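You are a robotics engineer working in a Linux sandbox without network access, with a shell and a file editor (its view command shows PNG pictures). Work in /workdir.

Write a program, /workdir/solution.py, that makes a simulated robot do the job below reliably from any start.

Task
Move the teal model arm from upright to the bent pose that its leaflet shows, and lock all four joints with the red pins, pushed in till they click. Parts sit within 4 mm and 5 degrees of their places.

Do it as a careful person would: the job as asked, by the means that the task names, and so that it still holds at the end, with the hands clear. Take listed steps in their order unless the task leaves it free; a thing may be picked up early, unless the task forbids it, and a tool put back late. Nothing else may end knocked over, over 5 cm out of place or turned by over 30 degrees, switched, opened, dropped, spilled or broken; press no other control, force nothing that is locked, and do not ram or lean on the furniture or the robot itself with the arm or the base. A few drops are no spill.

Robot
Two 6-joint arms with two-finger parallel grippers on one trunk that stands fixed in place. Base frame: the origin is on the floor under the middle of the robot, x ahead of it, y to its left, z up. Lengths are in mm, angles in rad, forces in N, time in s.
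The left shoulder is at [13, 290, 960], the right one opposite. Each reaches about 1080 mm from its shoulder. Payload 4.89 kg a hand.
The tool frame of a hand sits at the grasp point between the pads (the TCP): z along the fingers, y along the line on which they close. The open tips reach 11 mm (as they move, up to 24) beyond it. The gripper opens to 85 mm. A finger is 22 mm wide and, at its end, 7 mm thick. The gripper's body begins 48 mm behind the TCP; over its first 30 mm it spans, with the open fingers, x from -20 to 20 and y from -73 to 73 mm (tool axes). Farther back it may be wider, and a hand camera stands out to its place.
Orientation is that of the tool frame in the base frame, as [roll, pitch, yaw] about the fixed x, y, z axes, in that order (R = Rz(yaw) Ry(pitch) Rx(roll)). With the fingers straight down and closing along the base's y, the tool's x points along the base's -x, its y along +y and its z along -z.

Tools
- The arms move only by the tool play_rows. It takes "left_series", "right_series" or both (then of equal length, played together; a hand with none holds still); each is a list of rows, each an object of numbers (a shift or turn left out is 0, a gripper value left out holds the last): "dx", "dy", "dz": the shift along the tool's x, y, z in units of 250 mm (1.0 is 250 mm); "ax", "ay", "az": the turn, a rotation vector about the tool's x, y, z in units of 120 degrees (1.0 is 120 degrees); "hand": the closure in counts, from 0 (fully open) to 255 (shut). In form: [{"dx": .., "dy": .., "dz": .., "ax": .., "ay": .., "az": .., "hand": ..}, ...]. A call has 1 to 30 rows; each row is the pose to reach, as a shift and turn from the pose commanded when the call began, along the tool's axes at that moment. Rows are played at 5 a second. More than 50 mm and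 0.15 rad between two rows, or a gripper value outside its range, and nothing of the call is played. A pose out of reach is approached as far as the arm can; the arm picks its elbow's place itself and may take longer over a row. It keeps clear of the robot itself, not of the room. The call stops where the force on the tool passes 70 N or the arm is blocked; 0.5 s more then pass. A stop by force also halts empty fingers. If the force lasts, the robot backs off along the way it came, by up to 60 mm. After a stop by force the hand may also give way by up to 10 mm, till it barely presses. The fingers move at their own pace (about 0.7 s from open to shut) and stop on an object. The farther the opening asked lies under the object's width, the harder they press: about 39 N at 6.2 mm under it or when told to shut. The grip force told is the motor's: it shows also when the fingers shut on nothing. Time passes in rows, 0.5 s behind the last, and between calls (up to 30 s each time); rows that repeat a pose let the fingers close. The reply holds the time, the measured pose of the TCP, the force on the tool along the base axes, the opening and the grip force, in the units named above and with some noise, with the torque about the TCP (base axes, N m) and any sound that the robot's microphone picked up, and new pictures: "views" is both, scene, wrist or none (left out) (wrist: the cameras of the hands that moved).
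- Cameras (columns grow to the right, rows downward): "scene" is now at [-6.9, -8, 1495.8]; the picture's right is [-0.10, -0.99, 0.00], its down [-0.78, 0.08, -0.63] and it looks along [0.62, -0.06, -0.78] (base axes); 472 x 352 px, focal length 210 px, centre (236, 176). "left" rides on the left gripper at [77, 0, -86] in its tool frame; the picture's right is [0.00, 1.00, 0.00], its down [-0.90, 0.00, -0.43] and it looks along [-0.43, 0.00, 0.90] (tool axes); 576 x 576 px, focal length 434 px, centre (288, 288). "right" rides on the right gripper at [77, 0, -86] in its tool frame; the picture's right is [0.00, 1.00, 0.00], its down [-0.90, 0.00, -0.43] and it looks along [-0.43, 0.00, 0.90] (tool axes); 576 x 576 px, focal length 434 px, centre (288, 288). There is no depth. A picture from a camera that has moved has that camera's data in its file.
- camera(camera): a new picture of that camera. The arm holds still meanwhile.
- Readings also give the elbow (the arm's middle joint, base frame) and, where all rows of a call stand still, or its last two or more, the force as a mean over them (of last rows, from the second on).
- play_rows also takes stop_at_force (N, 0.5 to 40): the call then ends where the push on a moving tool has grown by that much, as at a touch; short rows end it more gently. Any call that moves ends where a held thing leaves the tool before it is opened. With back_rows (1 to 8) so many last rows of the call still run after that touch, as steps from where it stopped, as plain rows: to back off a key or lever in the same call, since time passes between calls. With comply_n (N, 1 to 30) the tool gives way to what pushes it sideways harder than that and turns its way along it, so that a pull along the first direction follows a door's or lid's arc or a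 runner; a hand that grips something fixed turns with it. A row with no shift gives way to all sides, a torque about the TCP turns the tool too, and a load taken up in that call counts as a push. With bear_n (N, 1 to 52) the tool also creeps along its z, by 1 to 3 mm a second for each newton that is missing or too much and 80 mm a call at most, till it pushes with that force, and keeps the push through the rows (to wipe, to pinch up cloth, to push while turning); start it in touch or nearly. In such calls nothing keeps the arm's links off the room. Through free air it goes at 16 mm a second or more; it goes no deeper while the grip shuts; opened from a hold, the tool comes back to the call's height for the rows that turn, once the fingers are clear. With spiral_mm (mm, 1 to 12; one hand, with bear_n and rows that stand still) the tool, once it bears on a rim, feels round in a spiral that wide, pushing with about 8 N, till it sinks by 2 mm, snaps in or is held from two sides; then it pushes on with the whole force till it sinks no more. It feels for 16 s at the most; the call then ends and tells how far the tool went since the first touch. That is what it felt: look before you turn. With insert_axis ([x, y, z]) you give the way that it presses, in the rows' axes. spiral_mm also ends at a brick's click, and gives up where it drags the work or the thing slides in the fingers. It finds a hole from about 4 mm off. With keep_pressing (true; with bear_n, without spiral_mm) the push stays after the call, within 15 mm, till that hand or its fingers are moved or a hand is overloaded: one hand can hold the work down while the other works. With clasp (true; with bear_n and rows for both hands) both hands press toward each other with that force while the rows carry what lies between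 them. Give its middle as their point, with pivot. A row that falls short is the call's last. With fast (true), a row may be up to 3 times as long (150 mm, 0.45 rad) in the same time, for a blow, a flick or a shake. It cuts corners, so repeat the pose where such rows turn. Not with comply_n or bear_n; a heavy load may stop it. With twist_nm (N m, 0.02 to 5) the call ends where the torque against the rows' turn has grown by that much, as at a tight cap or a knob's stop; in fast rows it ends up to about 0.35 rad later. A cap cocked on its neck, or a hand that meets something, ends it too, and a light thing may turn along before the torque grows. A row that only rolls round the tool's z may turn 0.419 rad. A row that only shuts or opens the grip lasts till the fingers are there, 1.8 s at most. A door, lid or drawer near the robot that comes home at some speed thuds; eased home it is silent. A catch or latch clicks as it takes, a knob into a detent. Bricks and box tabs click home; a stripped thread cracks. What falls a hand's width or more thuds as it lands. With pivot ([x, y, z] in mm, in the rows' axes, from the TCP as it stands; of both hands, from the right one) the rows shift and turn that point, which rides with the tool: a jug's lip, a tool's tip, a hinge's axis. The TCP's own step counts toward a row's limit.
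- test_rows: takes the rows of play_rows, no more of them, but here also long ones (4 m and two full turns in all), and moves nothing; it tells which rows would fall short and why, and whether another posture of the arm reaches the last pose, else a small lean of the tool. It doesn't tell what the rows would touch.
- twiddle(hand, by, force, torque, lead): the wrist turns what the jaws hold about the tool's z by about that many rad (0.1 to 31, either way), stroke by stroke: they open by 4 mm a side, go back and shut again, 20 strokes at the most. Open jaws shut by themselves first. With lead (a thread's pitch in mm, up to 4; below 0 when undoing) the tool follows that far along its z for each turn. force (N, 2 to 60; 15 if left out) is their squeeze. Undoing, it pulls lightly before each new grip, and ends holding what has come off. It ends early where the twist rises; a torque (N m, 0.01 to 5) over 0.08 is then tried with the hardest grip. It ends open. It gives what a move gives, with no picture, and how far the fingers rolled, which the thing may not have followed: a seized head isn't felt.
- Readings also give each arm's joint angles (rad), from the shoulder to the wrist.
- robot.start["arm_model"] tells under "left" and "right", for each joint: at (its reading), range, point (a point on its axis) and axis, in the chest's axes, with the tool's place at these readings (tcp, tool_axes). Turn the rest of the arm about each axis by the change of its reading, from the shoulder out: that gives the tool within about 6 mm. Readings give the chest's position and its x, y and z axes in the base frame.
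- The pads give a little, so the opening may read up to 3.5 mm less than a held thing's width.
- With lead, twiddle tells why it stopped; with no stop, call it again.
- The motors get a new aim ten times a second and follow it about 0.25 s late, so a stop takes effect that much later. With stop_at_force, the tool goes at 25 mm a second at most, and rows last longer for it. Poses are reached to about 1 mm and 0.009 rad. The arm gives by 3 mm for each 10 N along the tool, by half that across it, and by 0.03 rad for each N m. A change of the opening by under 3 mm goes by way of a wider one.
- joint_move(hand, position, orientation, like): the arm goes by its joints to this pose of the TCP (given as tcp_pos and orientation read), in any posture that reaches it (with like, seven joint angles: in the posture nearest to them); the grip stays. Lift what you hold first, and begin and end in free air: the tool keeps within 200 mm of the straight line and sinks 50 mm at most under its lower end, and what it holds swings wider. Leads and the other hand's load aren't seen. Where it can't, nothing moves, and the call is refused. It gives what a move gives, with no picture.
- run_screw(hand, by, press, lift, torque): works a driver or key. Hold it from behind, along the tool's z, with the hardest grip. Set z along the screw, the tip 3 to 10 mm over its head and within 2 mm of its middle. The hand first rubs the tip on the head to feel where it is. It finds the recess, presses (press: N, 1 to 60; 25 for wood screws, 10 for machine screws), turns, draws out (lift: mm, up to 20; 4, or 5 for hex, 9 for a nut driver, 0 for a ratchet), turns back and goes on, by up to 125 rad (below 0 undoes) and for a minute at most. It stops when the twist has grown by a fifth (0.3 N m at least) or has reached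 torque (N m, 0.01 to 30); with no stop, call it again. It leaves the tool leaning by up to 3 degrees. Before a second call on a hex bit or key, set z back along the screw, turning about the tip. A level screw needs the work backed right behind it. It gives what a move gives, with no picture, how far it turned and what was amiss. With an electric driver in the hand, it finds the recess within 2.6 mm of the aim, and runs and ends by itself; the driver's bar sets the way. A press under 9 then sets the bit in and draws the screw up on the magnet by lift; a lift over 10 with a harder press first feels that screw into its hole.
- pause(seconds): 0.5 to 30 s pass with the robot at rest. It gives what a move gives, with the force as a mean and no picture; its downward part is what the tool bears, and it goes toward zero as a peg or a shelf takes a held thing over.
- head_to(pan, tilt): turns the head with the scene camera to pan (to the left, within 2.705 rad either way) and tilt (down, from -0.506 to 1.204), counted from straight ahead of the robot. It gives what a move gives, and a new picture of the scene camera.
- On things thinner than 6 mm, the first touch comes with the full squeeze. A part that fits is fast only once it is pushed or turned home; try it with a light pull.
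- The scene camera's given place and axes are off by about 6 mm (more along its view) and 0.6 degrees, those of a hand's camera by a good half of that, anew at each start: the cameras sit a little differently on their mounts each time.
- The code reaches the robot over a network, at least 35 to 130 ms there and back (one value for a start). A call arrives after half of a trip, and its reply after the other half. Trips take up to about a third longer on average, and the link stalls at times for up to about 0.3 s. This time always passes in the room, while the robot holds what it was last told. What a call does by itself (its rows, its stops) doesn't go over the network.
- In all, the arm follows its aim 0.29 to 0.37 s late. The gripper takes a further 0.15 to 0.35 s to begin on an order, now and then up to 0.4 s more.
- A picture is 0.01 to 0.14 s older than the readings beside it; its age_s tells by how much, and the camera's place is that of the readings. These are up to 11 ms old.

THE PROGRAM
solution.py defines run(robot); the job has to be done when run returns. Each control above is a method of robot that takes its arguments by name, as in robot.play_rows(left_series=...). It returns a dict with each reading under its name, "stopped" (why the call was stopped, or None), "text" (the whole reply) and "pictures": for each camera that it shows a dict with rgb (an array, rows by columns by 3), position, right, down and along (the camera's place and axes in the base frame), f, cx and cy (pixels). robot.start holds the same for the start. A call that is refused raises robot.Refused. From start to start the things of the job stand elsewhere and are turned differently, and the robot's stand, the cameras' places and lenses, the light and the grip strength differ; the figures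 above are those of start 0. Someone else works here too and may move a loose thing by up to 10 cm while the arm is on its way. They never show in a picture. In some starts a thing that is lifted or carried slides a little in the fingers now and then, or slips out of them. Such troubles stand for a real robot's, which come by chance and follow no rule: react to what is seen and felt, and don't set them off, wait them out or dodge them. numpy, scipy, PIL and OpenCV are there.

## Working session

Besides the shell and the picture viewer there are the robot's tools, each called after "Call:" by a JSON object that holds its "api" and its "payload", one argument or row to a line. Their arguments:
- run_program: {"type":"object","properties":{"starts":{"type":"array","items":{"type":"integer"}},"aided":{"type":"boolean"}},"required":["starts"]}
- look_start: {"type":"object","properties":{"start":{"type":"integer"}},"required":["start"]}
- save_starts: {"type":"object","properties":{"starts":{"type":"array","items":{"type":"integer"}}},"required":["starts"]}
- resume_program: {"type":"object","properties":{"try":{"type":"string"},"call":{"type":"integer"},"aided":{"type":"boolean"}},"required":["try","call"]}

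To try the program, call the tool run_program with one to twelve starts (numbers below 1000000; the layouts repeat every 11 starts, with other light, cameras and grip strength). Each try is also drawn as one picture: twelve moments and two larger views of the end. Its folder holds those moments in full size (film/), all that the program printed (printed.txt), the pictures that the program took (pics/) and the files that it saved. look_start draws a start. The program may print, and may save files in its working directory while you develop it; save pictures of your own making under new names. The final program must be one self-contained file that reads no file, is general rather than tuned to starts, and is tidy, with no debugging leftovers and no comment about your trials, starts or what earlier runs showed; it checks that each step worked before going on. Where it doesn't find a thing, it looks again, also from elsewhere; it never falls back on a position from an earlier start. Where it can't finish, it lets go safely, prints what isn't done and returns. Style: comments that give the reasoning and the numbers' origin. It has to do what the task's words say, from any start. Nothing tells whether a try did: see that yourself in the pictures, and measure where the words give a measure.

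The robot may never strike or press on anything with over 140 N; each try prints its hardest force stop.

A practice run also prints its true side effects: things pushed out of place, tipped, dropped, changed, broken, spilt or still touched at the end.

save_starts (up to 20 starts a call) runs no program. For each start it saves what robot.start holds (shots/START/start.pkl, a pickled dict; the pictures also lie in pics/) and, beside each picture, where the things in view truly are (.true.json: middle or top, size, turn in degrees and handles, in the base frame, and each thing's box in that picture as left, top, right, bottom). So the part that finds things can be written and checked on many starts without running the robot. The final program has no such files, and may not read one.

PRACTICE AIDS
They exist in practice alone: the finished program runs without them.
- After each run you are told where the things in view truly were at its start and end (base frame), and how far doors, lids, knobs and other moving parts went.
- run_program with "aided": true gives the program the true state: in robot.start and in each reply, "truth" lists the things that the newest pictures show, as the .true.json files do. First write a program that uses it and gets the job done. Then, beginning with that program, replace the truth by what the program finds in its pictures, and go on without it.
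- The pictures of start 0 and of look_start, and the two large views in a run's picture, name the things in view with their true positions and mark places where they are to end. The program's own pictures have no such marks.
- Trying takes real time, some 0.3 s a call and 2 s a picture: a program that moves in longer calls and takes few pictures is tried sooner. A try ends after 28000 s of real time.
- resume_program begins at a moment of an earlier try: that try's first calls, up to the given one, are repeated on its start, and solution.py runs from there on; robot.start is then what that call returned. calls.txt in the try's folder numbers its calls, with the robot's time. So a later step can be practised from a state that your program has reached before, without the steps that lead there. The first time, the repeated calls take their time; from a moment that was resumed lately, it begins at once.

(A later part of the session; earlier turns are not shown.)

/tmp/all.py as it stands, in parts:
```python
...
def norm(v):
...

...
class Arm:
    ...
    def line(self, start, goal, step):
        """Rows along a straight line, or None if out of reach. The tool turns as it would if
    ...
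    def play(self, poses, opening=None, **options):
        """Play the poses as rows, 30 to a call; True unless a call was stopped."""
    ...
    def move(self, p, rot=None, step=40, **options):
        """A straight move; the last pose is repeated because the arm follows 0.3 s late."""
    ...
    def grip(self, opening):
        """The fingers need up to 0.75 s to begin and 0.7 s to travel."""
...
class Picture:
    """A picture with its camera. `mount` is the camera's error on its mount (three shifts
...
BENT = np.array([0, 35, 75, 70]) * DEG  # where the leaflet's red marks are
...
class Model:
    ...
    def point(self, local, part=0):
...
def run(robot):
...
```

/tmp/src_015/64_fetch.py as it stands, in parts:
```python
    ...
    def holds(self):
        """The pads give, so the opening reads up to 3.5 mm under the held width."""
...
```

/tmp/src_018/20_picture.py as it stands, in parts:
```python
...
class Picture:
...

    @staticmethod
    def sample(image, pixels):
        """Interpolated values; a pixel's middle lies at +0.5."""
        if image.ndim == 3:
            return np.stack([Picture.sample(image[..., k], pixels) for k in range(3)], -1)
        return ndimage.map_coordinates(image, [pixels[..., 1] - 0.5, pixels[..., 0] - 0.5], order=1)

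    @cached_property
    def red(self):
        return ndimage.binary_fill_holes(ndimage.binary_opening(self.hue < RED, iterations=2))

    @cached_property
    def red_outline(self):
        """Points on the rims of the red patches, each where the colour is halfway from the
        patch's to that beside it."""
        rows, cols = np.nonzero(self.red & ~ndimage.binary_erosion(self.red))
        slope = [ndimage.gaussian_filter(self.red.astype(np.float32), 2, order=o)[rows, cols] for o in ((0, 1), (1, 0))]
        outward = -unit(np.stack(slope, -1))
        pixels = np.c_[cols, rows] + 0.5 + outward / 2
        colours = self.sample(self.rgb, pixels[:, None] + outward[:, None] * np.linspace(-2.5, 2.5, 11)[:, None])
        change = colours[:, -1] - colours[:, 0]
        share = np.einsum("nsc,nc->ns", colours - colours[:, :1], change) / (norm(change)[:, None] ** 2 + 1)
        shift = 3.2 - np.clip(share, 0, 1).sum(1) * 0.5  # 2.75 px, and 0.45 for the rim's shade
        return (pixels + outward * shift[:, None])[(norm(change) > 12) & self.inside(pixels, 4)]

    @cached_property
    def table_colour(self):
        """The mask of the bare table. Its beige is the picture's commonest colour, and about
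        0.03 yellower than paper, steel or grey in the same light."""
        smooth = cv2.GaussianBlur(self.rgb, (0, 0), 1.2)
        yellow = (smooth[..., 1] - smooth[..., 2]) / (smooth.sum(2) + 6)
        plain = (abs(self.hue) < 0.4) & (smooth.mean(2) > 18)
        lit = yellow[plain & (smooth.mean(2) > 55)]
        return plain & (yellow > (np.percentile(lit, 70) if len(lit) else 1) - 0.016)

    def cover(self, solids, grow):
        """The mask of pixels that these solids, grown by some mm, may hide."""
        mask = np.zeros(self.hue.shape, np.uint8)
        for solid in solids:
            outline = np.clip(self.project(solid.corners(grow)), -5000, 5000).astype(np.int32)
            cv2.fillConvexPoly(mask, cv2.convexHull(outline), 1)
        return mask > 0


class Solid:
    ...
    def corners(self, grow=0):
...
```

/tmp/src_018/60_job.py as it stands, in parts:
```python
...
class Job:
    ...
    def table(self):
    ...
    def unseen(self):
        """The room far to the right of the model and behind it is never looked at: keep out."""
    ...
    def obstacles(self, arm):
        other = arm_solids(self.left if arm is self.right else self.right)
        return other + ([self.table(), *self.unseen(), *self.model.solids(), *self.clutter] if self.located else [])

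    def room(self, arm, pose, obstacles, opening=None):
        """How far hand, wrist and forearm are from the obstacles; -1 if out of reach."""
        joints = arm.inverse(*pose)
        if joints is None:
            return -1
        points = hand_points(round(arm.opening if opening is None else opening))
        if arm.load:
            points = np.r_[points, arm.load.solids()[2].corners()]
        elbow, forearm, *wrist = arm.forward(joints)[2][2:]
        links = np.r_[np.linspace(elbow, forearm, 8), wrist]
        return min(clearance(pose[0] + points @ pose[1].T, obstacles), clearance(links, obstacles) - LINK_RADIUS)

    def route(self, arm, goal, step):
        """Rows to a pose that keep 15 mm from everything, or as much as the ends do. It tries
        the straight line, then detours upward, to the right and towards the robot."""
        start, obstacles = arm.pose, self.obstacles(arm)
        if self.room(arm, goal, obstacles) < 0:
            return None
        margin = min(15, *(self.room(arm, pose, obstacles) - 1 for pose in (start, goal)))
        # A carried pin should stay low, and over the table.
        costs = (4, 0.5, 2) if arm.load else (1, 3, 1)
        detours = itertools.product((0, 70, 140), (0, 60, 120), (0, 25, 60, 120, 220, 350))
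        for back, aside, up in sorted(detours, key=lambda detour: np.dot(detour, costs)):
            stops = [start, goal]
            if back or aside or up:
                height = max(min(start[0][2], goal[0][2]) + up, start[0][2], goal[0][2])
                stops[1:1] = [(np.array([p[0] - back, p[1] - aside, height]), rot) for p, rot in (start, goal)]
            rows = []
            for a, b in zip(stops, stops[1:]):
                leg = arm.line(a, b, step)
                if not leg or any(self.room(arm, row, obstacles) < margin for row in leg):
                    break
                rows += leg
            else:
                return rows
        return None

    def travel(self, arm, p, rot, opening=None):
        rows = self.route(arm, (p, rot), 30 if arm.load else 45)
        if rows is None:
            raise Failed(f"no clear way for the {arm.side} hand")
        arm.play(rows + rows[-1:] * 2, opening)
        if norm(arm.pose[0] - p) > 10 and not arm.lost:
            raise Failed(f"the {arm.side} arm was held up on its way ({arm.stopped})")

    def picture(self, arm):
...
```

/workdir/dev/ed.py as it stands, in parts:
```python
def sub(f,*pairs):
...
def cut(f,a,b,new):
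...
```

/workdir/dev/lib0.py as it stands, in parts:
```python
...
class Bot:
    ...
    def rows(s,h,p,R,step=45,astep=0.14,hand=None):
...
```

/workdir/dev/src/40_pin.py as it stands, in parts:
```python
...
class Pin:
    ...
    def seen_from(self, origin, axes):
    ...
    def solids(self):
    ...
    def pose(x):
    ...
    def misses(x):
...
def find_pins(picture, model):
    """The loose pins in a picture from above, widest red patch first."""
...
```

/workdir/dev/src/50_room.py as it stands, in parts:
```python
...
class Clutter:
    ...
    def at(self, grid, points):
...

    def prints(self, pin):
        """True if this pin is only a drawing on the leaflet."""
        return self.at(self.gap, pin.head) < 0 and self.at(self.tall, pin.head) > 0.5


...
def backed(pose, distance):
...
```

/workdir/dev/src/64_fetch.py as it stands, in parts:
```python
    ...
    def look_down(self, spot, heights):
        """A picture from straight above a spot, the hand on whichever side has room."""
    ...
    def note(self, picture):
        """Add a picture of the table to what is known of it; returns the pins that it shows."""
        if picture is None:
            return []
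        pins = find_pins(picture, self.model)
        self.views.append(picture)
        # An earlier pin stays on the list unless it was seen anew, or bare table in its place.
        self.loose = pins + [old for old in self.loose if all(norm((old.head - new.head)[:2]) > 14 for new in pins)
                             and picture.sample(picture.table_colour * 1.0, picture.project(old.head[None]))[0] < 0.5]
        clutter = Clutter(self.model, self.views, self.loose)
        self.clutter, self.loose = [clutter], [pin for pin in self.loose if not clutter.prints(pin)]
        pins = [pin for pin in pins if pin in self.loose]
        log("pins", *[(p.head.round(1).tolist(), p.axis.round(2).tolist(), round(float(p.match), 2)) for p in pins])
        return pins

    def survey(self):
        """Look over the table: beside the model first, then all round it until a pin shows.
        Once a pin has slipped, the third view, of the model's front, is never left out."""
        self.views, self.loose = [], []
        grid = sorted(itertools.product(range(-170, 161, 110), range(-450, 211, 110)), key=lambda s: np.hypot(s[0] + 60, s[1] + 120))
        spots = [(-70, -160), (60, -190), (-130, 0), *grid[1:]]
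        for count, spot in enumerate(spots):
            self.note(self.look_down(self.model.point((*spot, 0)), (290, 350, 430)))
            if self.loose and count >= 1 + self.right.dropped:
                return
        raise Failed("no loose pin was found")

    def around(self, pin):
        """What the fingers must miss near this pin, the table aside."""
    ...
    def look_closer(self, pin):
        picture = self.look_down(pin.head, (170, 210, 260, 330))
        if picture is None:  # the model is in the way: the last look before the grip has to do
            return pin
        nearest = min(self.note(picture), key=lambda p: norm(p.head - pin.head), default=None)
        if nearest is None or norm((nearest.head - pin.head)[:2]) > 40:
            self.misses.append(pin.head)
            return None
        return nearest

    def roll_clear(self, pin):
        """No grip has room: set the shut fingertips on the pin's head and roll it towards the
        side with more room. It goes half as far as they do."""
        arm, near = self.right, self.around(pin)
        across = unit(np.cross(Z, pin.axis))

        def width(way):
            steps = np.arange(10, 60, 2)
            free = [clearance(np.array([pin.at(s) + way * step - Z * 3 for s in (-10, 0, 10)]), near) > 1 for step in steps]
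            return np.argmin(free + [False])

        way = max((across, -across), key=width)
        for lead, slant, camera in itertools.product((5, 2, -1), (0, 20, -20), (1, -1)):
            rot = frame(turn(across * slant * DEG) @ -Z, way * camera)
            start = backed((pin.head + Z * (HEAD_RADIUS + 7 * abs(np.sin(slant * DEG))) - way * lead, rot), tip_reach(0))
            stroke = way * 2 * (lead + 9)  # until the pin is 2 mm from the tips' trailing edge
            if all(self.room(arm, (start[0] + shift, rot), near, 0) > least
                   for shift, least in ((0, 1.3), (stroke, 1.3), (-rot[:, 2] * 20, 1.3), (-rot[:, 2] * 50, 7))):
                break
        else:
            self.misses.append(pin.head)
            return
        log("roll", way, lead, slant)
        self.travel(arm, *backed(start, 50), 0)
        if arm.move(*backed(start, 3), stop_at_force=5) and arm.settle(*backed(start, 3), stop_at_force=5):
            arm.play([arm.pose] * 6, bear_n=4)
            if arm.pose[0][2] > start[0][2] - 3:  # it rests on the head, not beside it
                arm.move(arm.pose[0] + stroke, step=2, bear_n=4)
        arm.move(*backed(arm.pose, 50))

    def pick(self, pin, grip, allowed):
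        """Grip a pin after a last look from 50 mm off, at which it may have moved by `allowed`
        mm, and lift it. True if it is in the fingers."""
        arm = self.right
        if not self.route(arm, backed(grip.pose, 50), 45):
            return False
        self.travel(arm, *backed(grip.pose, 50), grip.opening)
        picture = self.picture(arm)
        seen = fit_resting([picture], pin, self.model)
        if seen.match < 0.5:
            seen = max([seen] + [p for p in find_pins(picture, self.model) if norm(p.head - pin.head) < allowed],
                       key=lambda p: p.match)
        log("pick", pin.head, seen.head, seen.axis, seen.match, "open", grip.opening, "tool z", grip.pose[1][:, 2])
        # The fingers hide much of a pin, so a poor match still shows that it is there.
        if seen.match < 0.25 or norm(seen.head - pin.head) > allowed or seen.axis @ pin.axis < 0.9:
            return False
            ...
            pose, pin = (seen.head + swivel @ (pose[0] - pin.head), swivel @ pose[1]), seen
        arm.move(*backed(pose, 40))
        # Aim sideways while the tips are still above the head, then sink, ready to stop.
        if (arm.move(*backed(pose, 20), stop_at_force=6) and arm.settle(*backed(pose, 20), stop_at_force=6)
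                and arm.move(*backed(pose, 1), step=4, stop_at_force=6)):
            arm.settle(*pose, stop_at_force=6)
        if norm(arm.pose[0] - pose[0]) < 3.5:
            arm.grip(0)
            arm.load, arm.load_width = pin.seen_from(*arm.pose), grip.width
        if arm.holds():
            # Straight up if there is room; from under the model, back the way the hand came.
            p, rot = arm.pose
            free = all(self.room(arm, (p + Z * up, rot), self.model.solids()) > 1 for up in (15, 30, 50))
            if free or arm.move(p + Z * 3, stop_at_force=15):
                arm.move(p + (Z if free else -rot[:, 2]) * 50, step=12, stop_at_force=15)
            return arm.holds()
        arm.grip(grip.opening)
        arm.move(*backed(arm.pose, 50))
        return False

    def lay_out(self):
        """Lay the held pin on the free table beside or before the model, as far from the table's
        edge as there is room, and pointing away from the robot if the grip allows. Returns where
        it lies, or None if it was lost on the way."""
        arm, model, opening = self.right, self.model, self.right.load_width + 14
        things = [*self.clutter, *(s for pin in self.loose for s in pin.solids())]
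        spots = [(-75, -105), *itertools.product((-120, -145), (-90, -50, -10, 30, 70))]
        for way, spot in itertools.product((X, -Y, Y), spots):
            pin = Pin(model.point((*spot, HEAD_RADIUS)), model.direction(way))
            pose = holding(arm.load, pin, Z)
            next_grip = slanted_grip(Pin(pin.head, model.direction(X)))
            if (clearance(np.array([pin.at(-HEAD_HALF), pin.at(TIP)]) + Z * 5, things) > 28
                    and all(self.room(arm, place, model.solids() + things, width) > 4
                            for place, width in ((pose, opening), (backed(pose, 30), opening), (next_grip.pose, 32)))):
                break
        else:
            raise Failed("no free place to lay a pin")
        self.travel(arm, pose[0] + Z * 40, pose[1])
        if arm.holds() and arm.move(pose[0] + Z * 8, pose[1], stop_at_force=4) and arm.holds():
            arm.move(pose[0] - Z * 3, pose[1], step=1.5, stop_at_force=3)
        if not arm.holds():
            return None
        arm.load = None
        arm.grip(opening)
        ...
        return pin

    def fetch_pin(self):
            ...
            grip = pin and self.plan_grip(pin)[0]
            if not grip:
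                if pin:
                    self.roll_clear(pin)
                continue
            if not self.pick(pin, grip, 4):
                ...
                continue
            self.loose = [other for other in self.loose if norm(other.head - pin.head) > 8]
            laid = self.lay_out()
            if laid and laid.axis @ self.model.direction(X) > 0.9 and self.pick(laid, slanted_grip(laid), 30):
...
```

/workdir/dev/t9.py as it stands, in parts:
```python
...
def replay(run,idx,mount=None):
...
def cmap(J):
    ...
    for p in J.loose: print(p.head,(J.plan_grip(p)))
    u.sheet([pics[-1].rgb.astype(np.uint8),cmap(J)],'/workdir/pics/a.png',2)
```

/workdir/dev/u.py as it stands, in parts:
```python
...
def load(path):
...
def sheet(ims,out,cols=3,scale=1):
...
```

```bash
cd /workdir/dev; python rep.py 019 | grep -vE '^  (cpu|DROP|load)|heard: thud|insert 17.. force' | cut -c1-130; for s in 29 30 33; do echo == $s; python trk.py 019_start$s | grep -v ' pick \[.5[2-9]' | tail -8 | cut -c1-130; done; grep -E '^#' ../runs/019_start30/log.txt | tail -16 | sed -E 's/ (t|u|f|h)-?[0-9.]+//g; s/\((62[01],-3[56],774|65[56],9,828|64[567],67,870)[^)]*\)//g'| cut -c1-150
```

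```text
== 019_start28 Done: the model arm is bent and its four pins are home.
  roll [-0.44, 0.9, -0.0] 5 -20
  #426 r travel 0.1 the held thing left the tool
  #479 r pick 0.1 the held thing left the tool;
  #576 r travel 0.2 the held thing left the tool
== 019_start29 Stopped: no loose pin was found. Joints still to lock: wrist.
  #185 r insert 17.8 it sank and bears again, or i the right tool went since the first touch: [12.2, -0.4, -1.3]
  pushed 5.54 2.67
  #197 r press_home 0.0  heard: snap
== 019_start30 Stopped: the right arm was held up on its way (stopped in row 5 (right hand): the force on the tool passed its limi
  #46 r travel 0.1 the held thing left the tool
  #121 r travel 0.1 the held thing left the tool
  #276 r travel 83.3 the force on the tool passed  stops so far: 1, the hardest at 70 N
== 019_start31 Done: the model arm is bent and its four pins are home.
== 019_start32 Done: the model arm is bent and its four pins are home.
  #361 r travel 0.0 the held thing left the tool;
  #479 r travel 0.2 the held thing left the tool
  #498 r travel 0.0 the held thing left the tool
  #550 r pick 0.0 the held thing left the tool;
== 019_start33 Stopped: no pin could be picked up. Joints still to lock: wrist.
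  #68 r travel 0.0 the held thing left the tool
== 29
DROP 1 [732.21, -198.75, 777.01]
#301 58 look_down ['742,-231,729 y-58 t90']
  pick [732.96, -236.99, 729.1] 0.85 open 30.0 tool z [0.0, 0.0, -1.0]
DROP 2 [684.01, -97.89, 792.09]
#337 64 look_down ['732,-123,729 y-117 t90']
  pick [722.63, -116.93, 729.05] 0.83 open 60.0 tool z [0.0, -0.0, -1.0]
DROP 3 [573.12, -20.69, 802.2]
#373 70 look_down ['-168,229,9 y-175 t90']
== 30
  pick [722.63, -240.75, 729.49] 0.92 open 30.0 tool z [0.0, -0.0, -1.0]
#48 13 look_down ['571,-292,729 y-90 t90', '608,-312,729 y90 t90']
  pick [596.42, -312.16, 729.56] 0.84 open 60.0 tool z [0.0, 0.0, -1.0]
  pick [583.16, -291.48, 729.33] 0.91 open 30.0 tool z [-0.0, -0.0, -1.0]
#127 32 look_down ['182,-275,9 y-154 t90']
  pick [644.19, -97.99, 729.32] 0.82 open 30.0 tool z [-0.27, 0.42, -0.86]
  pick [685.91, -120.95, 729.21] 0.91 open 23.0 tool z [-0.0, 0.0, -1.0]
#228 51 bend ['648,67,870 y-90 t90']
== 33
DROP 5 [624.18, -191.63, 781.71]
#474 92 look_down ['679,-223,729 y120 t90']
  pick [667.95, -228.75, 728.89] 0.87 open 30.0 tool z [0.0, 0.0, -1.0]
DROP 6 [659.24, -202.51, 800.98]
#513 98 look_down ['609,-265,729 y1 t90']
  pick [609.17, -276.25, 728.91] 0.88 open 30.0 tool z [-0.0, 0.0, -1.0]
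DROP 7 [752.58, -221.83, 791.85]
#552 104 look_down ['747,-174,729 y-161 t90']
#265 pic 67 right look_down<survey<choose_pin  
#266 t=626 r travel<look_down<survey 11 [456.1, -327.3, 899.0] F [0.4, 0.1, 0.7] w 85.9 
#267 pic 68 right look_down<survey<choose_pin (182,-275,9 y-154)  
#268 t=631 r travel<look_down<survey 12 [460.5, 113.3, 898.7] F [-0.6, 0.5, -0.8] w 85.9 
#269 pic 69 right look_down<survey<choose_pin (182,-275,9 y-154)  
#270 t=636 r travel<look_down<survey 13 [675.3, -322.4, 900.6] F [0.2, 0.0, 0.5] w 85.9 
#271 pic 70 right look_down<survey<choose_pin  
#272 t=640 r travel<look_down<survey 12 [676.4, 110.6, 958.3] F [-0.6, -1.1, 0.5] w 85.9 
#273 pic 71 right look_down<survey<choose_pin   
#274 t=645 r travel<look_down<survey 10 [791.7, -214.3, 899.3] F [0.1, -0.3, 0.1] w 85.9 
#275 pic 72 right look_down<survey<choose_pin  
#276 t=650 r travel<look_down<look_closer 6 [850.2, -132.4, 851.2] F [-6.5, -2.2, 3.8] w 83.3 stopped in row 5 (right hand): the force on the tool pas
#277 t=652 r grip<withdraw<<lambda> 4 [847.8, -133.1, 852.3] F [-5.2, -2.0, 3.1] w 84.5  stops so far: 1, the hardest at 70 N
#278 t=656 r withdraw<<lambda><give_up 3 [823.4, -116.2, 916.0] F [-0.3, -0.1, 0.0] w 85.2  stops so far: 1, the hardest at 70 N
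#279 t=657 l grip<withdraw<<lambda> 4 [469.4, 349.3, 1079.6] F [1.1, -1.0, 0.2] w 31.5  stops so far: 1, the hardest at 70 N
#280 t=661 l withdraw<<lambda><give_up 3 [467.6, 349.7, 1148.1] F [-0.8, 0.6, -0.5] w 31.5  stops so far: 1, the hardest at 70 N
```

```bash
cd /workdir/dev; grep -A1 'pic 72 ' ../runs/019_start30/log.txt | tail -1; grep -A5 '^#121 ' ../runs/019_start30/log.txt | cut -c1-200; grep -B1 '^#121 ' ../runs/019_start30/log.txt | head -1| cut -c1-200; python slips.py 019 | cut -c1-170; cat > t12.py <<'EOF'
from t9 import *
P=u.run('019_start30'); idx=[i for i in range(52,73) if 'survey' in P[i]['tag']]
J,pics=replay('019_start30',idx); m=J.model; m.state[4:8]=BENT; m.pinned=[0,1,2]
for p in pics[:-1]: J.views.append(p)
print([(q.head.round(1),q.axis.round(2),round(q.match,2)) for q in J.note(pics[-1])])
ims=[pics[-1].rgb.astype(np.uint8),cmap(J)]
P=u.run('019_start33'); ims.append(P[-1]['rgb'])
u.sheet(ims,'/workdir/pics/a.png',3,.8)
EOF
python t12.py;  grep -E '^(pins|pick|roll)' ../runs/019_start33/log.txt | tail -8
```

```text
pins ([903.6, -127.8, 763.3], [0.29, 0.1, -0.95], 0.76)
#121 t=296 r travel<lay_out<fetch_pin 27 [565.4, -223.4, 792.9] F [-0.1, 0.0, 0.2] w 0.1 stopped in row 11 (right hand): the held thing left the tool
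#122 t=300 r travel<look_down<survey 14 [559.3, -145.6, 899.4] F [0.4, 0.5, 0.1] w 85.0  heard: thud
#123 pic 30 right look_down<survey<choose_pin (638,-88,730 y28 t94) (621,-36,774 y-10 t0) (676,-115,729 y51 t90) u35.2 t-0.0 f0.1 h0.0
pins ([644.0, -97.6, 729.3], [-0.52, 0.85, -0.0], 0.92) ([684.7, -122.4, 729.2], [-0.76, 0.65, -0.0], 0.89)
#124 t=304 r travel<look_down<survey 5 [687.3, -176.7, 898.0] F [0.2, 0.2, 0.0] w 85.0 
#125 pic 31 right look_down<survey<choose_pin (638,-88,730 y28 t94) (676,-115,729 y51 t90) t-0.0 u35.2 f0.1 h0.0
#120 t=293 r pick<fetch_pin<lock 6 [583.1, -290.1, 797.7] F [-0.7, -0.2, 0.7] w 17.3 
019_start28 travel<lay_out<fetch_p rows 22 from [721, -229, 795] stop [635, -225, 795] -> ['658,-313,729 y24 t90']
019_start28 pick<fetch_pin<_lk rows 6 from [598, -214, 742] stop [598, -214, 783] -> ['592,-222,729 y98 t90']
019_start28 travel<lay_out<fetch_p rows 30 from [759, -150, 796] stop [582, -100, 786] -> ['505,-133,729 y-57 t90']
019_start29 travel<_lk<work rows 15 from [554, -46, 813] stop [561, -37, 816] -> ['-168,229,9 y-175 t90']
019_start30 travel<lay_out<fetch_p rows 16 from [723, -241, 796] stop [535, -131, 793] -> ['571,-292,729 y-90 t90', '608,-312,729 y90 t90']
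019_start30 travel<lay_out<fetch_p rows 27 from [583, -290, 798] stop [565, -223, 793] -> ['182,-275,9 y-154 t90']
019_start32 travel<_lk<work rows 13 from [690, -97, 821] stop [691, -97, 821] -> ['765,-110,744 y-145 t180']
019_start32 travel<_lk<work rows 30 from [524, -93, 795] stop [563, -118, 820] -> ['540,-63,729 y91 t90']
019_start32 travel<lay_out<fetch_p rows 26 from [552, -63, 795] stop [535, -94, 786] -> ['559,-103,744 y-169 t180']
019_start32 pick<fetch_pin<_lk rows 6 from [524, -95, 745] stop [524, -95, 782] -> ['545,-96,729 y-92 t90']
019_start33 travel<insert<lock rows 27 from [524, -91, 795] stop [584, -51, 838] -> ['622,-115,729 y133 t90']
[(array([ 903.5, -127.9,  763.5]), array([ 0.29,  0.1 , -0.95]), np.float64(0.76))]
pins ([750.5, -184.8, 728.8], [-0.29, 0.96, -0.0], 0.58)
pins ([750.7, -184.4, 728.8], [-0.29, 0.96, 0.0], 0.62)
pins
pins ([750.3, -184.8, 728.8], [-0.28, 0.96, 0.0], 0.53)
pins ([750.5, -185.0, 728.8], [-0.31, 0.95, -0.0], 0.56)
pins ([750.2, -184.7, 728.8], [-0.25, 0.97, -0.0], 0.69)
pins
pins ([750.1, -184.9, 728.9], [-0.28, 0.96, 0.0], 0.57)
```

View /workdir/pics/a.png

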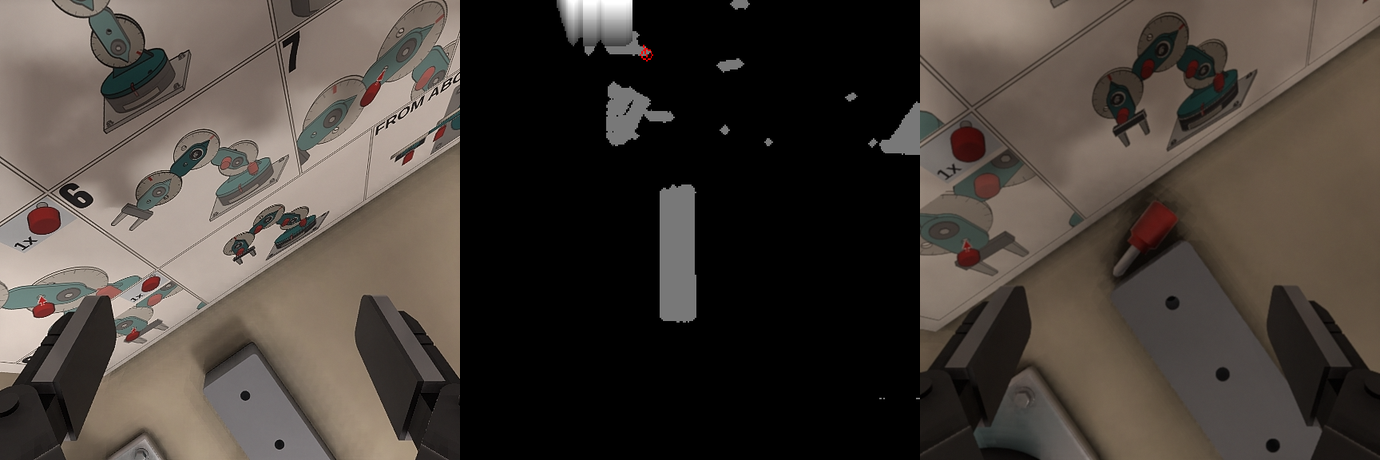

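```bash
cd /workdir/dev; cat > t13.py <<'EOF'
from env import *
for r in ('019_start30','019_start29','019_start33','019_start31','018_start26','018_start27','018_start18','018_start20'):
    P=u.run(r); v=[]
    for p in P:
        if 'look_down' in p['tag']:
            q=Picture(p,np.zeros(6)); s=cv2.GaussianBlur(q.rgb,(0,0),1.2); y=(s[...,1]-s[...,2])/(s.sum(2)+6); lit=y[(abs(q.hue)<.4)&(s.mean(2)>55)]; v.append(np.percentile(lit,70))
    v=np.array(v)*1000; print(r,len(v),v[0].round(),np.percentile(v,[0,5,25,50,75,95,100]).round())
EOF
python t13.py; grep -h '^pick.*open 32' ../runs/019*/log.txt | awk '{print $2,$3}' | sed -E 's/\.[0-9]+//g' | sed -E 's/(5[0-9])[0-9],/\1x,/; s/[0-9],$/x/' | sort | uniq -c; python t9.py 019_start33 3 140 141 142 143 2>&1 | tail -3 | cut -c1-200
```

```text
019_start30 38 53.0 [32. 47. 50. 51. 53. 53. 55.]
019_start29 57 61.0 [51. 53. 59. 60. 61. 62. 62.]
019_start33 90 64.0 [61. 61. 62. 63. 64. 64. 65.]
019_start31 52 77.0 [72. 73. 75. 75. 77. 77. 78.]
018_start26 22 73.0 [65. 67. 71. 73. 73. 73. 74.]
018_start27 67 52.0 [49. 49. 50. 50. 52. 52. 53.]
018_start18 12 66.0 [65. 65. 65. 66. 66. 67. 67.]
018_start20 12 37.0 [36. 36. 36. 37. 38. 38. 38.]
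      2 [51x, -9x
     62 [53x, -9x
      2 [57x, -10x
[]
[(array([ 750., -185.,  729.]), array([-0.28,  0.96,  0.  ]), np.float64(0.57))]
[ 749.89 -184.86  729.22] (None, -10)
```

View /workdir/pics/a.png

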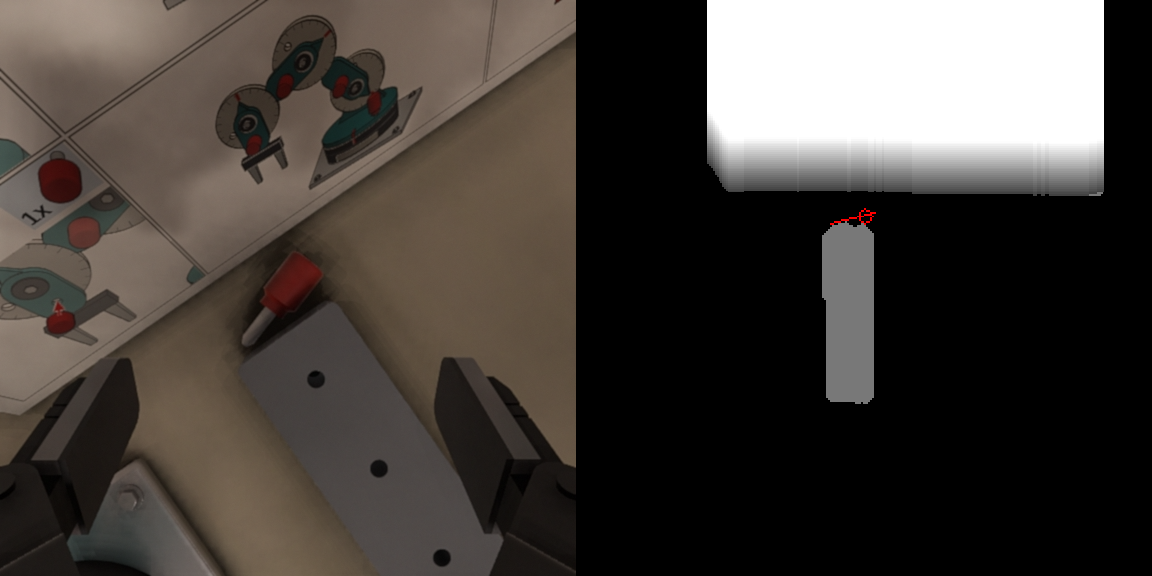

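```bash
cd /workdir/dev; cat > e1.py <<'EOF'
from ed import *
cut('src/20_picture.py','''    @cached_property
    def table_colour''','    def cover','''    @cached_property
    def yellow(self):
        """How yellow each pixel is; -1 where it is dark or strongly coloured."""
        smooth = cv2.GaussianBlur(self.rgb, (0, 0), 1.2)
        plain = (abs(self.hue) < 0.4) & (smooth.mean(2) > 18)
        return np.where(plain, (smooth[..., 1] - smooth[..., 2]) / (smooth.sum(2) + 6), -1)

    @cached_property
    def beige(self):
        """How yellow the table is in this light, if it fills much of the picture."""
        lit = self.yellow[(self.yellow > -1) & (self.rgb.mean(2) > 55)]
        return np.percentile(lit, 70) if len(lit) else 1

    @cached_property
    def table_colour(self):
        """The mask of the bare table, which is about 0.03 yellower than paper, steel or grey."""
        return self.yellow > self.beige - 0.016

''')
sub('src/64_fetch.py',
('''        pins = find_pins(picture, self.model)
        self.views.append(picture)
''','''        self.views.append(picture)
        picture.beige = self.views[0].beige  # a later view may be all leaflet
        pins = find_pins(picture, self.model)
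'''),
('''            self.note(self.look_down(self.model.point((*spot, 0)), (290, 350, 430)))
''','''            place = self.model.point((*spot, 0))
            if count < 3 or not any(clutter.on_leaflet(place) for clutter in self.clutter):
                self.note(self.look_down(place, (290, 350, 430)))
'''),
('not clutter.prints(pin)]','not clutter.on_leaflet(pin.head)]'),
('itertools.product((5, 2, -1), (0, 20, -20)','itertools.product((5, 2, -1, -4, -6), (0, 20, -20)'),
('''            if not grip:
                if pin:
                    self.roll_clear(pin)
''','''            if not grip:
                if pin and not self.roll_clear(pin):
                    self.misses.append(pin.head)
'''),
('''side with more room. It goes half as far as they do."""
        arm, near = self.right, self.around(pin)
''','''side with more room. It goes half as far as they do. False if that has no room either."""
        if abs(pin.axis[2]) > 0.7:
            return False
        arm, near = self.right, self.around(pin)
'''),
('''        else:
            self.misses.append(pin.head)
            return
''','''        else:
            return False
'''),
('''        arm.move(*backed(arm.pose, 50))

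    def pick(''','''        arm.move(*backed(arm.pose, 50))
        return True

    def lifted(self, pose):
        """The pose raised just enough to travel: the lower a pin is carried, the less far it
        bounces if it slips."""
        obstacles = self.obstacles(self.right)
        poses = [(pose[0] + Z * up, pose[1]) for up in (15, 25, 40, 50)]
        return next((pose for pose in poses if self.room(self.right, pose, obstacles) > 10), poses[-1])

    def pick('''),
('''            arm.load, arm.load_width = pin.seen_from(*arm.pose), grip.width
        if arm.holds():
''','''            arm.load, arm.load_width = pin.seen_from(*arm.pose), grip.width
        if arm.holds():
            self.loose = [other for other in self.loose if norm(other.head - pin.head) > 12]
'''),
('''arm.move(p + (Z if free else -rot[:, 2]) * 50, step=12''','''arm.move(*(self.lifted(arm.pose) if free else backed((p, rot), 50)), step=12'''),
('''            self.loose = [other for other in self.loose if norm(other.head - pin.head) > 8]
            laid''','''            laid'''),
('spots = [(-75, -105), *itertools','spots = [(-85, -90), *itertools'),
('+ Z * 5, things) > 28','+ Z * 5, things) > 22'),
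('self.travel(arm, pose[0] + Z * 40, pose[1])','self.travel(arm, *self.lifted(pose))'))
sub('src/50_room.py',('''    def prints(self, pin):
        """True if this pin is only a drawing on the leaflet."""
        return self.at(self.gap, pin.head) < 0 and self.at(self.tall, pin.head) > 0.5
''','''    def on_leaflet(self, point):
        """True where a red patch is only a drawing."""
        return self.at(self.gap, point) < 0 and self.at(self.tall, point) > 0.5
'''))
sub('src/60_job.py',
('''        return other + ([self.table(), *self.unseen(), *self.model.solids(), *self.clutter] if self.located else [])
''','''        if not self.located:
            return other
        pins = [solid for pin in self.loose for solid in pin.solids()]
        return [*other, self.table(), *self.unseen(), *self.model.solids(), *self.clutter, *pins]
'''),
('''            points = np.r_[points, arm.load.solids()[2].corners()]
''','''            points = np.concatenate([points, *(solid.corners() for solid in arm.load.solids())])
'''),
('''        """Rows to a pose that keep 15 mm from everything, or as much as the ends do. It tries
        the straight line, then detours upward, to the right and towards the robot."""
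''','''        """Rows to a pose that keep 15 mm from everything (8 at the slower pace of carrying), or
        as much as the ends do. It tries the straight line, then detours upward, to the right
        and towards the robot."""
'''),
('margin = min(15, *(','margin = min(8 if arm.load else 15, *('),
('(0, 25, 60, 120, 220, 350))','(0, 12, 25, 40, 70, 120, 220, 350))'),
('''                rows += leg
''','''                rows += leg + leg[-1:]  # the repeat keeps the corner from being cut
'''),
('arm.play(rows + rows[-1:] * 2, opening)','arm.play(rows + rows[-1:], opening)'))
EOF
python e1.py; sed -n '/def route/,/def travel/p' src/60_job.py; cat mock.py | head -80
```

```text
    def route(self, arm, goal, step):
        """Rows to a pose that keep 15 mm from everything (8 at the slower pace of carrying), or
        as much as the ends do. It tries the straight line, then detours upward, to the right
        and towards the robot."""
        start, obstacles = arm.pose, self.obstacles(arm)
        if self.room(arm, goal, obstacles) < 0:
            return None
        margin = min(8 if arm.load else 15, *(self.room(arm, pose, obstacles) - 1 for pose in (start, goal)))
        # A carried pin should stay low, and over the table.
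        costs = (4, 0.5, 2) if arm.load else (1, 3, 1)
        detours = itertools.product((0, 70, 140), (0, 60, 120), (0, 12, 25, 40, 70, 120, 220, 350))
        for back, aside, up in sorted(detours, key=lambda detour: np.dot(detour, costs)):
            stops = [start, goal]
            if back or aside or up:
                height = max(min(start[0][2], goal[0][2]) + up, start[0][2], goal[0][2])
                stops[1:1] = [(np.array([p[0] - back, p[1] - aside, height]), rot) for p, rot in (start, goal)]
            rows = []
            for a, b in zip(stops, stops[1:]):
                leg = arm.line(a, b, step)
                if not leg or any(self.room(arm, row, obstacles) < margin for row in leg):
                    break
                rows += leg + leg[-1:]  # the repeat keeps the corner from being cut
            else:
                return rows
        return None

    def travel(self, arm, p, rot, opening=None):
"""kinematic stand-in for the robot with a flat-colour renderer"""
from env import *
import env,time,copy
def cast(s,eye,rays):
    o=(eye-s.middle)@s.axes; d=rays@s.axes; d=np.where(abs(d)<1e-9,1e-9,d)
    a,b=(-s.half-o)/d,(s.half-o)/d; lo,hi=np.minimum(a,b),np.maximum(a,b)
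    if s.cylinder:
        A=(d[:,:2]**2).sum(1);B=d[:,:2]@o[:2];D=B*B-A*(o[:2]@o[:2]-s.half[0]**2); r=np.sqrt(np.maximum(D,0))
        t0=np.maximum((-B-r)/A,lo[:,2]); t1=np.where(D>0,np.minimum((-B+r)/A,hi[:,2]),-1)
    else: t0,t1=lo.max(1),hi.min(1)
    return np.where((t0<t1)&(t0>0),t0,np.inf)
T_,G_,R_,D_,S_=(30,95,100),(130,126,118),(165,35,30),(35,33,33),(150,145,148)
class Mock:
    class Refused(Exception): pass
    def __init__(s,i,seed=0):
        s.rng=np.random.default_rng(seed+i); st=u.start(i); s.start=st; s.S={k:v for k,v in st.items() if k not in('pictures','arm_model')}
        s.arms={h:Arm(None,h,dict(st)) for h in('left','right')}
        for a in s.arms.values(): a.readings=s.S
        s.m=Model(); s.m.state[:5]=655,-5,720,0,45*DEG
        T={(t['name'],tuple(t['centre'])):t for c in('scene','right','left') for t in u.truth(i,c)}.values()
        s.pins=tpins(T)+([Pin(np.array([690,-105,729.]),X)] if i==3 else []); h=[t for t in T if t['name']=='pin holder'][0]
        s.holder=Solid(h['centre'],np.array(h['size'])/2,turn(Z*h['yaw']*DEG)); s.leaf=Solid((871,-293,853),(1,210,153),turn(Y*30*DEG))
        s.tab=Solid.between((455,-587,690),(995,208,720)); s.wall=[Solid.between((0,-650,0),(1000,-600,2000)),Solid.between((1000,-650,0),(1050,900,2000)),Solid.between((350,215,700),(990,900,762))]
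        s.mount={h:s.rng.normal(size=6)*([2]*3+[.004]*3) for h in('left','right','scene')}; s.held=None; s.part=None; s.home=[]; s.worst={}; s.t=0
    def shapes(s,c):
        L=[(s.tab,(160,143,118)),(s.holder,(95,93,95)),(s.leaf,(160,153,142))]; O,A=s.m.frames(); B=Solid.between; rod=Solid.rod
        def add(k,sol,c): L.append((sol.placed(O[k],A[k]),c))
        add(0,B((-70,-70,0),(70,70,8)),S_); add(0,rod(Z*8,Z*38.6,54.6),D_); add(0,B((-55.7,-1.9,28),(-50,1.9,38)),R_)
        add(1,rod(Z*38.6,Z*47,54.7),T_); add(1,B((26,-30,47),(33,30,80)),T_); add(1,B((-54,-1.9,46),(-42,1.9,47.1)),R_); add(1,rod(DISC_BUSH-Z*4,DISC_BUSH,7.45),S_)
        for k,p in enumerate(PIVOTS):
            add(k+1,rod(p+X*6,p+X*14,36),G_); add(k+1,B((5.9,-1.9,-35.4),(7,1.9,-27)).placed(p,turn(-X*BENT[k+1])),R_)
            add(k+2,B((-4,-15.8,0),(4,15.8,43 if k==2 else 50)),T_); add(k+2,rod(-X*4,X*4,15.8),T_); add(k+2,rod(-X*6.2,X*0,10.45),D_); add(k+2,rod(LINK_BUSH,Z*24,7.45),S_)
        add(4,B((-7,-27,43),(7,27,58)),D_)
        for p in s.pins: L+=[(rod(p.at(-11),p.at(10),9),R_),(rod(p.at(-12),p.at(11),8),R_),(p.solids()[1],R_),(p.solids()[2],S_)]
        for a in s.arms.values(): L+=[(x.placed(*a.pose),D_) for x in finger_solids(a.opening)+(HAND_BODY[:3] if a.side!=c else [])]
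        return L
    def shot(s,c):
        if c=='scene': return s.start['pictures']['scene']
        p,R=s.arms[c].pose; A=R@frame(CAMERA_AXES[:,2],Y); d=dict(position=p+R@CAMERA_PLACE,right=A[:,0],down=A[:,1],along=A[:,2],f=434,cx=288,cy=288,rgb=np.zeros((576,576,3),np.uint8))
        pic=Picture(d,s.mount[c]); rays=pic.rays(np.stack(np.meshgrid(np.arange(576),np.arange(576)),-1)+.5); eye,ax=pic.view(); z=np.full((576,576),np.inf); im=np.full((576,576,3),(160,150,155),np.float32)
        for sol,col in s.shapes(c):
            C=sol.corners(.5); dep=(C-eye)@ax[:,2]
            if dep.max()<1: continue
            uv=pic.project(C); lo,hi=(np.clip(uv.min(0)-2,0,576).astype(int),np.clip(uv.max(0)+2,0,576).astype(int)) if dep.min()>1 else ((0,0),(576,576))
            w=np.s_[lo[1]:hi[1],lo[0]:hi[0]]; r=rays[w]
            if r.size: t=cast(sol,eye,r.reshape(-1,3)).reshape(r.shape[:2]); k=t<z[w]; z[w][k]=t[k]; im[w][k]=col
        d['rgb']=np.clip(cv2.GaussianBlur(im,(0,0),.7)+s.rng.normal(size=im.shape),0,255).astype(np.uint8); return d
    def camera(s,camera): return dict(pictures={camera:s.shot(camera)},stopped=None,text='')
    def head_to(s,pan,tilt): return s.camera('scene')
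    def pause(s,seconds): return dict(s.S,text='',stopped=None)
    def setp(s,h,p,R):
        q=s.arms[h].inverse(p,R)
        if q is None: s.worst['unreachable '+h]=(p.round(),R[:,2].round(2),R[:,0].round(2))
        else:
            if abs(q[5]-s.S[h+'_joint angles'][6])>1: s.worst['roll jump']=p
            s.S[h+'_joint angles']=np.insert(q,2,0).tolist()
        s.S[h+'_tcp_pos']=p.round(2).tolist(); s.S[h+'_orientation']=Rotation.from_matrix(R).as_euler('xyz').tolist()
        if h=='right' and s.held: n=s.held[1].placed(p,R); s.held[0].head,s.held[0].axis=n.head,n.axis
    def play_rows(s,left_series=None,right_series=None,stop_at_force=None,bear_n=None,**k):
        h='left' if left_series else 'right'; a=s.arms[h]; rows=left_series or right_series; p0,R0=a.pose; text='';stop=None; err=s.rng.normal(size=3)*.4*(abs(rows[-1]['dx'])+abs(rows[-1]['dy'])+abs(rows[-1]['dz'])>1e-6); prev=p0,R0
        assert len(rows)<=30
        import traceback; who='<'.join([f.name for f in traceback.extract_stack()[::-1] if f.name not in('play_rows','call','play','move','settle','travel','look')][:2])+str(len(s.home))
        for r in rows:
            p=p0+R0@[r['dx'],r['dy'],r['dz']]*250; R=R0@turn(np.array([r['ax'],r['ay'],r['az']])*120*DEG)
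            if norm(p-prev[0])>50 or norm(rotvec(R@prev[1].T))>.15: raise s.Refused('step')
            step=p-prev[0]; prev=p,R; p=p+err; s.t+=.2
            if h=='right' and s.held and stop_at_force:
                n=s.held[1].placed(p,R)
                if n.head[2]<728.9 and step[2]<0: p=p+Z*(729-n.head[2]); stop='force changed'
                for j in range(4):
                    t=s.m.seat(j); sh=(t.head-n.head)@t.axis; off=norm(np.cross(n.at(TIP)-t.head,t.axis))
                    if off<8 and abs(sh)<20 and step@t.axis>0:
                        if off>2: p=p-t.axis*(20-sh); stop='force changed'; s.worst['missed']=off
                        elif sh<=0: p=p+t.axis*sh; stop='force changed'; text='heard: snap'; s.home.append(j); s.worst[f'off{j}']=round(float(off),1)
            if bear_n and h=='right' and a.opening<5:
                pin=min(s.pins,key=lambda q:norm(q.head-p)); pin.head=pin.head+step*(.5,.5,0); pin.head[2]=support(s.m,pin.head)+9
            old=a.pose; s.setp(h,p,R)
            if h=='left' and s.part:
                j=1 if s.part==2 and 0 in s.home else 0 if s.part==2 else s.part-1
                s.m.state[4+j]+=rotvec(R@old[1].T)@s.m.direction(-X if j else Z,j+1)*.97
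```

```bash
cd /workdir/dev; cat > e1.py <<'EOF'
from ed import *
cut('src/60_job.py','    def route(self','    def travel','''    def leeway(self, arm, pose, obstacles):
        """The room to spare on the way: beyond 15 mm beside things, and beyond 8 mm over them
        with a pin, because the lower it is carried the less far it bounces if it slips."""
        return self.room(arm, (pose[0] + Z * (7 if arm.load else 0), pose[1]), obstacles) - 15

    def route(self, arm, goal, step):
        """Rows to a pose that keep clear of everything, or None. It tries the straight line,
        then detours upward, to the right and towards the robot."""
        start, obstacles = arm.pose, self.obstacles(arm)
        if self.room(arm, goal, obstacles) < 0:
            return None
        ends = [(pose[0], self.leeway(arm, pose, obstacles) - 1) for pose in (start, goal)]

        def clear(row):  # a tight end makes up for its lack by 1 mm in every 10
            return self.leeway(arm, row, obstacles) >= min(0, *(spare + norm(row[0] - p) / 10 for p, spare in ends))

        costs = (4, 0.5, 2) if arm.load else (1, 3, 1)  # a pin should stay low and over the table
        detours = itertools.product((0, 70, 140), (0, 60, 120), (0, 15, 30, 60, 120, 220, 350))
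        for back, aside, up in sorted(detours, key=lambda detour: np.dot(detour, costs)):
            stops = [start, goal]
            if back or aside or up:
                height = max(min(start[0][2], goal[0][2]) + up, start[0][2], goal[0][2])
                stops[1:1] = [(np.array([p[0] - back, p[1] - aside, height]), rot) for p, rot in (start, goal)]
            rows = []
            for a, b in zip(stops, stops[1:]):
                leg = arm.line(a, b, step)
                if not leg or not all(map(clear, leg)):
                    break
                rows += leg + leg[-1:]  # the repeat keeps the corner from being cut
            else:
                return rows
        return None

''')
cut('src/64_fetch.py','    def lifted(self','    def pick(','''    def lifted(self, pose):
        """The pose raised just enough to carry a pin away from it, or to it."""
        obstacles = self.obstacles(self.right)
        poses = [(pose[0] + Z * up, pose[1]) for up in (12, 20, 30, 40, 50)]
        return next((pose for pose in poses if self.leeway(self.right, pose, obstacles) > 2), poses[-1])

''')
EOF
python e1.py; sed -n '80,200p' mock.py; python t9.py 019_start33 3 140 141 142 143 2>&1 | tail -1 | cut -c1-200
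```

```text
                s.m.state[4+j]+=rotvec(R@old[1].T)@s.m.direction(-X if j else Z,j+1)*.97
            if 'hand' in r and (r is rows[-1] or len(rows)>4): s.hand(h,85.3*(1-r['hand']/255))
            pts=p+hand_points(round(a.opening))@R.T; links=a.forward(a.read('joint angles')[a.MOVING])[2][2:]
            pinned=[x for q in s.pins if not(s.held and q is s.held[0]) and not (h=='right' and norm(q.head-p)<45) for x in q.solids()]
            sol=s.m.solids()
            if h=='left' and s.part: sol=[x for x in sol if x.distance(p+R[:,2]*20)>3]
            for name,ob in (('model',sol),('holder',[s.holder]),('leaf',[s.leaf]),('table',[s.tab]),('room',s.wall),('pins',pinned),('arm',arm_solids(s.arms['left' if h=='right' else 'right']))):
                if ob: c=min(clearance(pts,ob),clearance(links,ob)-65); key=h[0]+' '+name; s.worst[key]=min(s.worst.get(key,(999,)),(round(float(c),1),who))
            if stop: break
        s.S['t']=s.t=s.t+.6; return dict(s.S,text=text,stopped=stop)
    def hand(s,h,w):
        a=s.arms[h]; p,R=a.pose
        if w<10 and a.opening>w+5:
            if h=='right' and not s.held:
                for pin in s.pins:
                    l=pin.seen_from(p,R)
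                    if abs(l.head[0])<22 and abs(l.head[1])<a.opening/2-8 and 5<l.head[2]<30 and a.opening>18: s.held=pin,Pin(l.head*(1,0,1),l.axis*(1,0,1))
            if h=='left':
                for k in (2,3,4):
                    if s.m.parts[k][2].placed(*[v[k] for v in s.m.frames()]).distance(p+R[:,2]*21)<1: s.part=k
        if h=='right' and s.held:
            if w<18: w=17.7
            else:
                pin=s.held[0]; s.held=None
                if pin.head[2]<745: pin.head[2]=729; pin.axis=unit(pin.axis*(1,1,0))
        if h=='left' and s.part:
            if w<15: w=14 if s.part==4 else 8
            else: s.part=None
        s.S[h+'_grip_width']=w
if __name__=='__main__':
    for i in map(int,sys.argv[1:]):
        os.makedirs(f'/workdir/runs/mock{i}_',exist_ok=True); os.chdir(f'/workdir/runs/mock{i}_'); G={}
        exec(compile(open('/workdir/solution.py').read(),'solution.py','exec'),G); M=Mock(i); t=time.time(); G['run'](M)
        print(i,'home',M.home,'q',M.m.angles/DEG,'t',int(M.t),'real',int(time.time()-t),{k:v for k,v in M.worst.items() if not isinstance(v,tuple) or len(v)>2 or v[0]<25},flush=True)
[ 749.89 -184.86  729.22] (None, -10)
```

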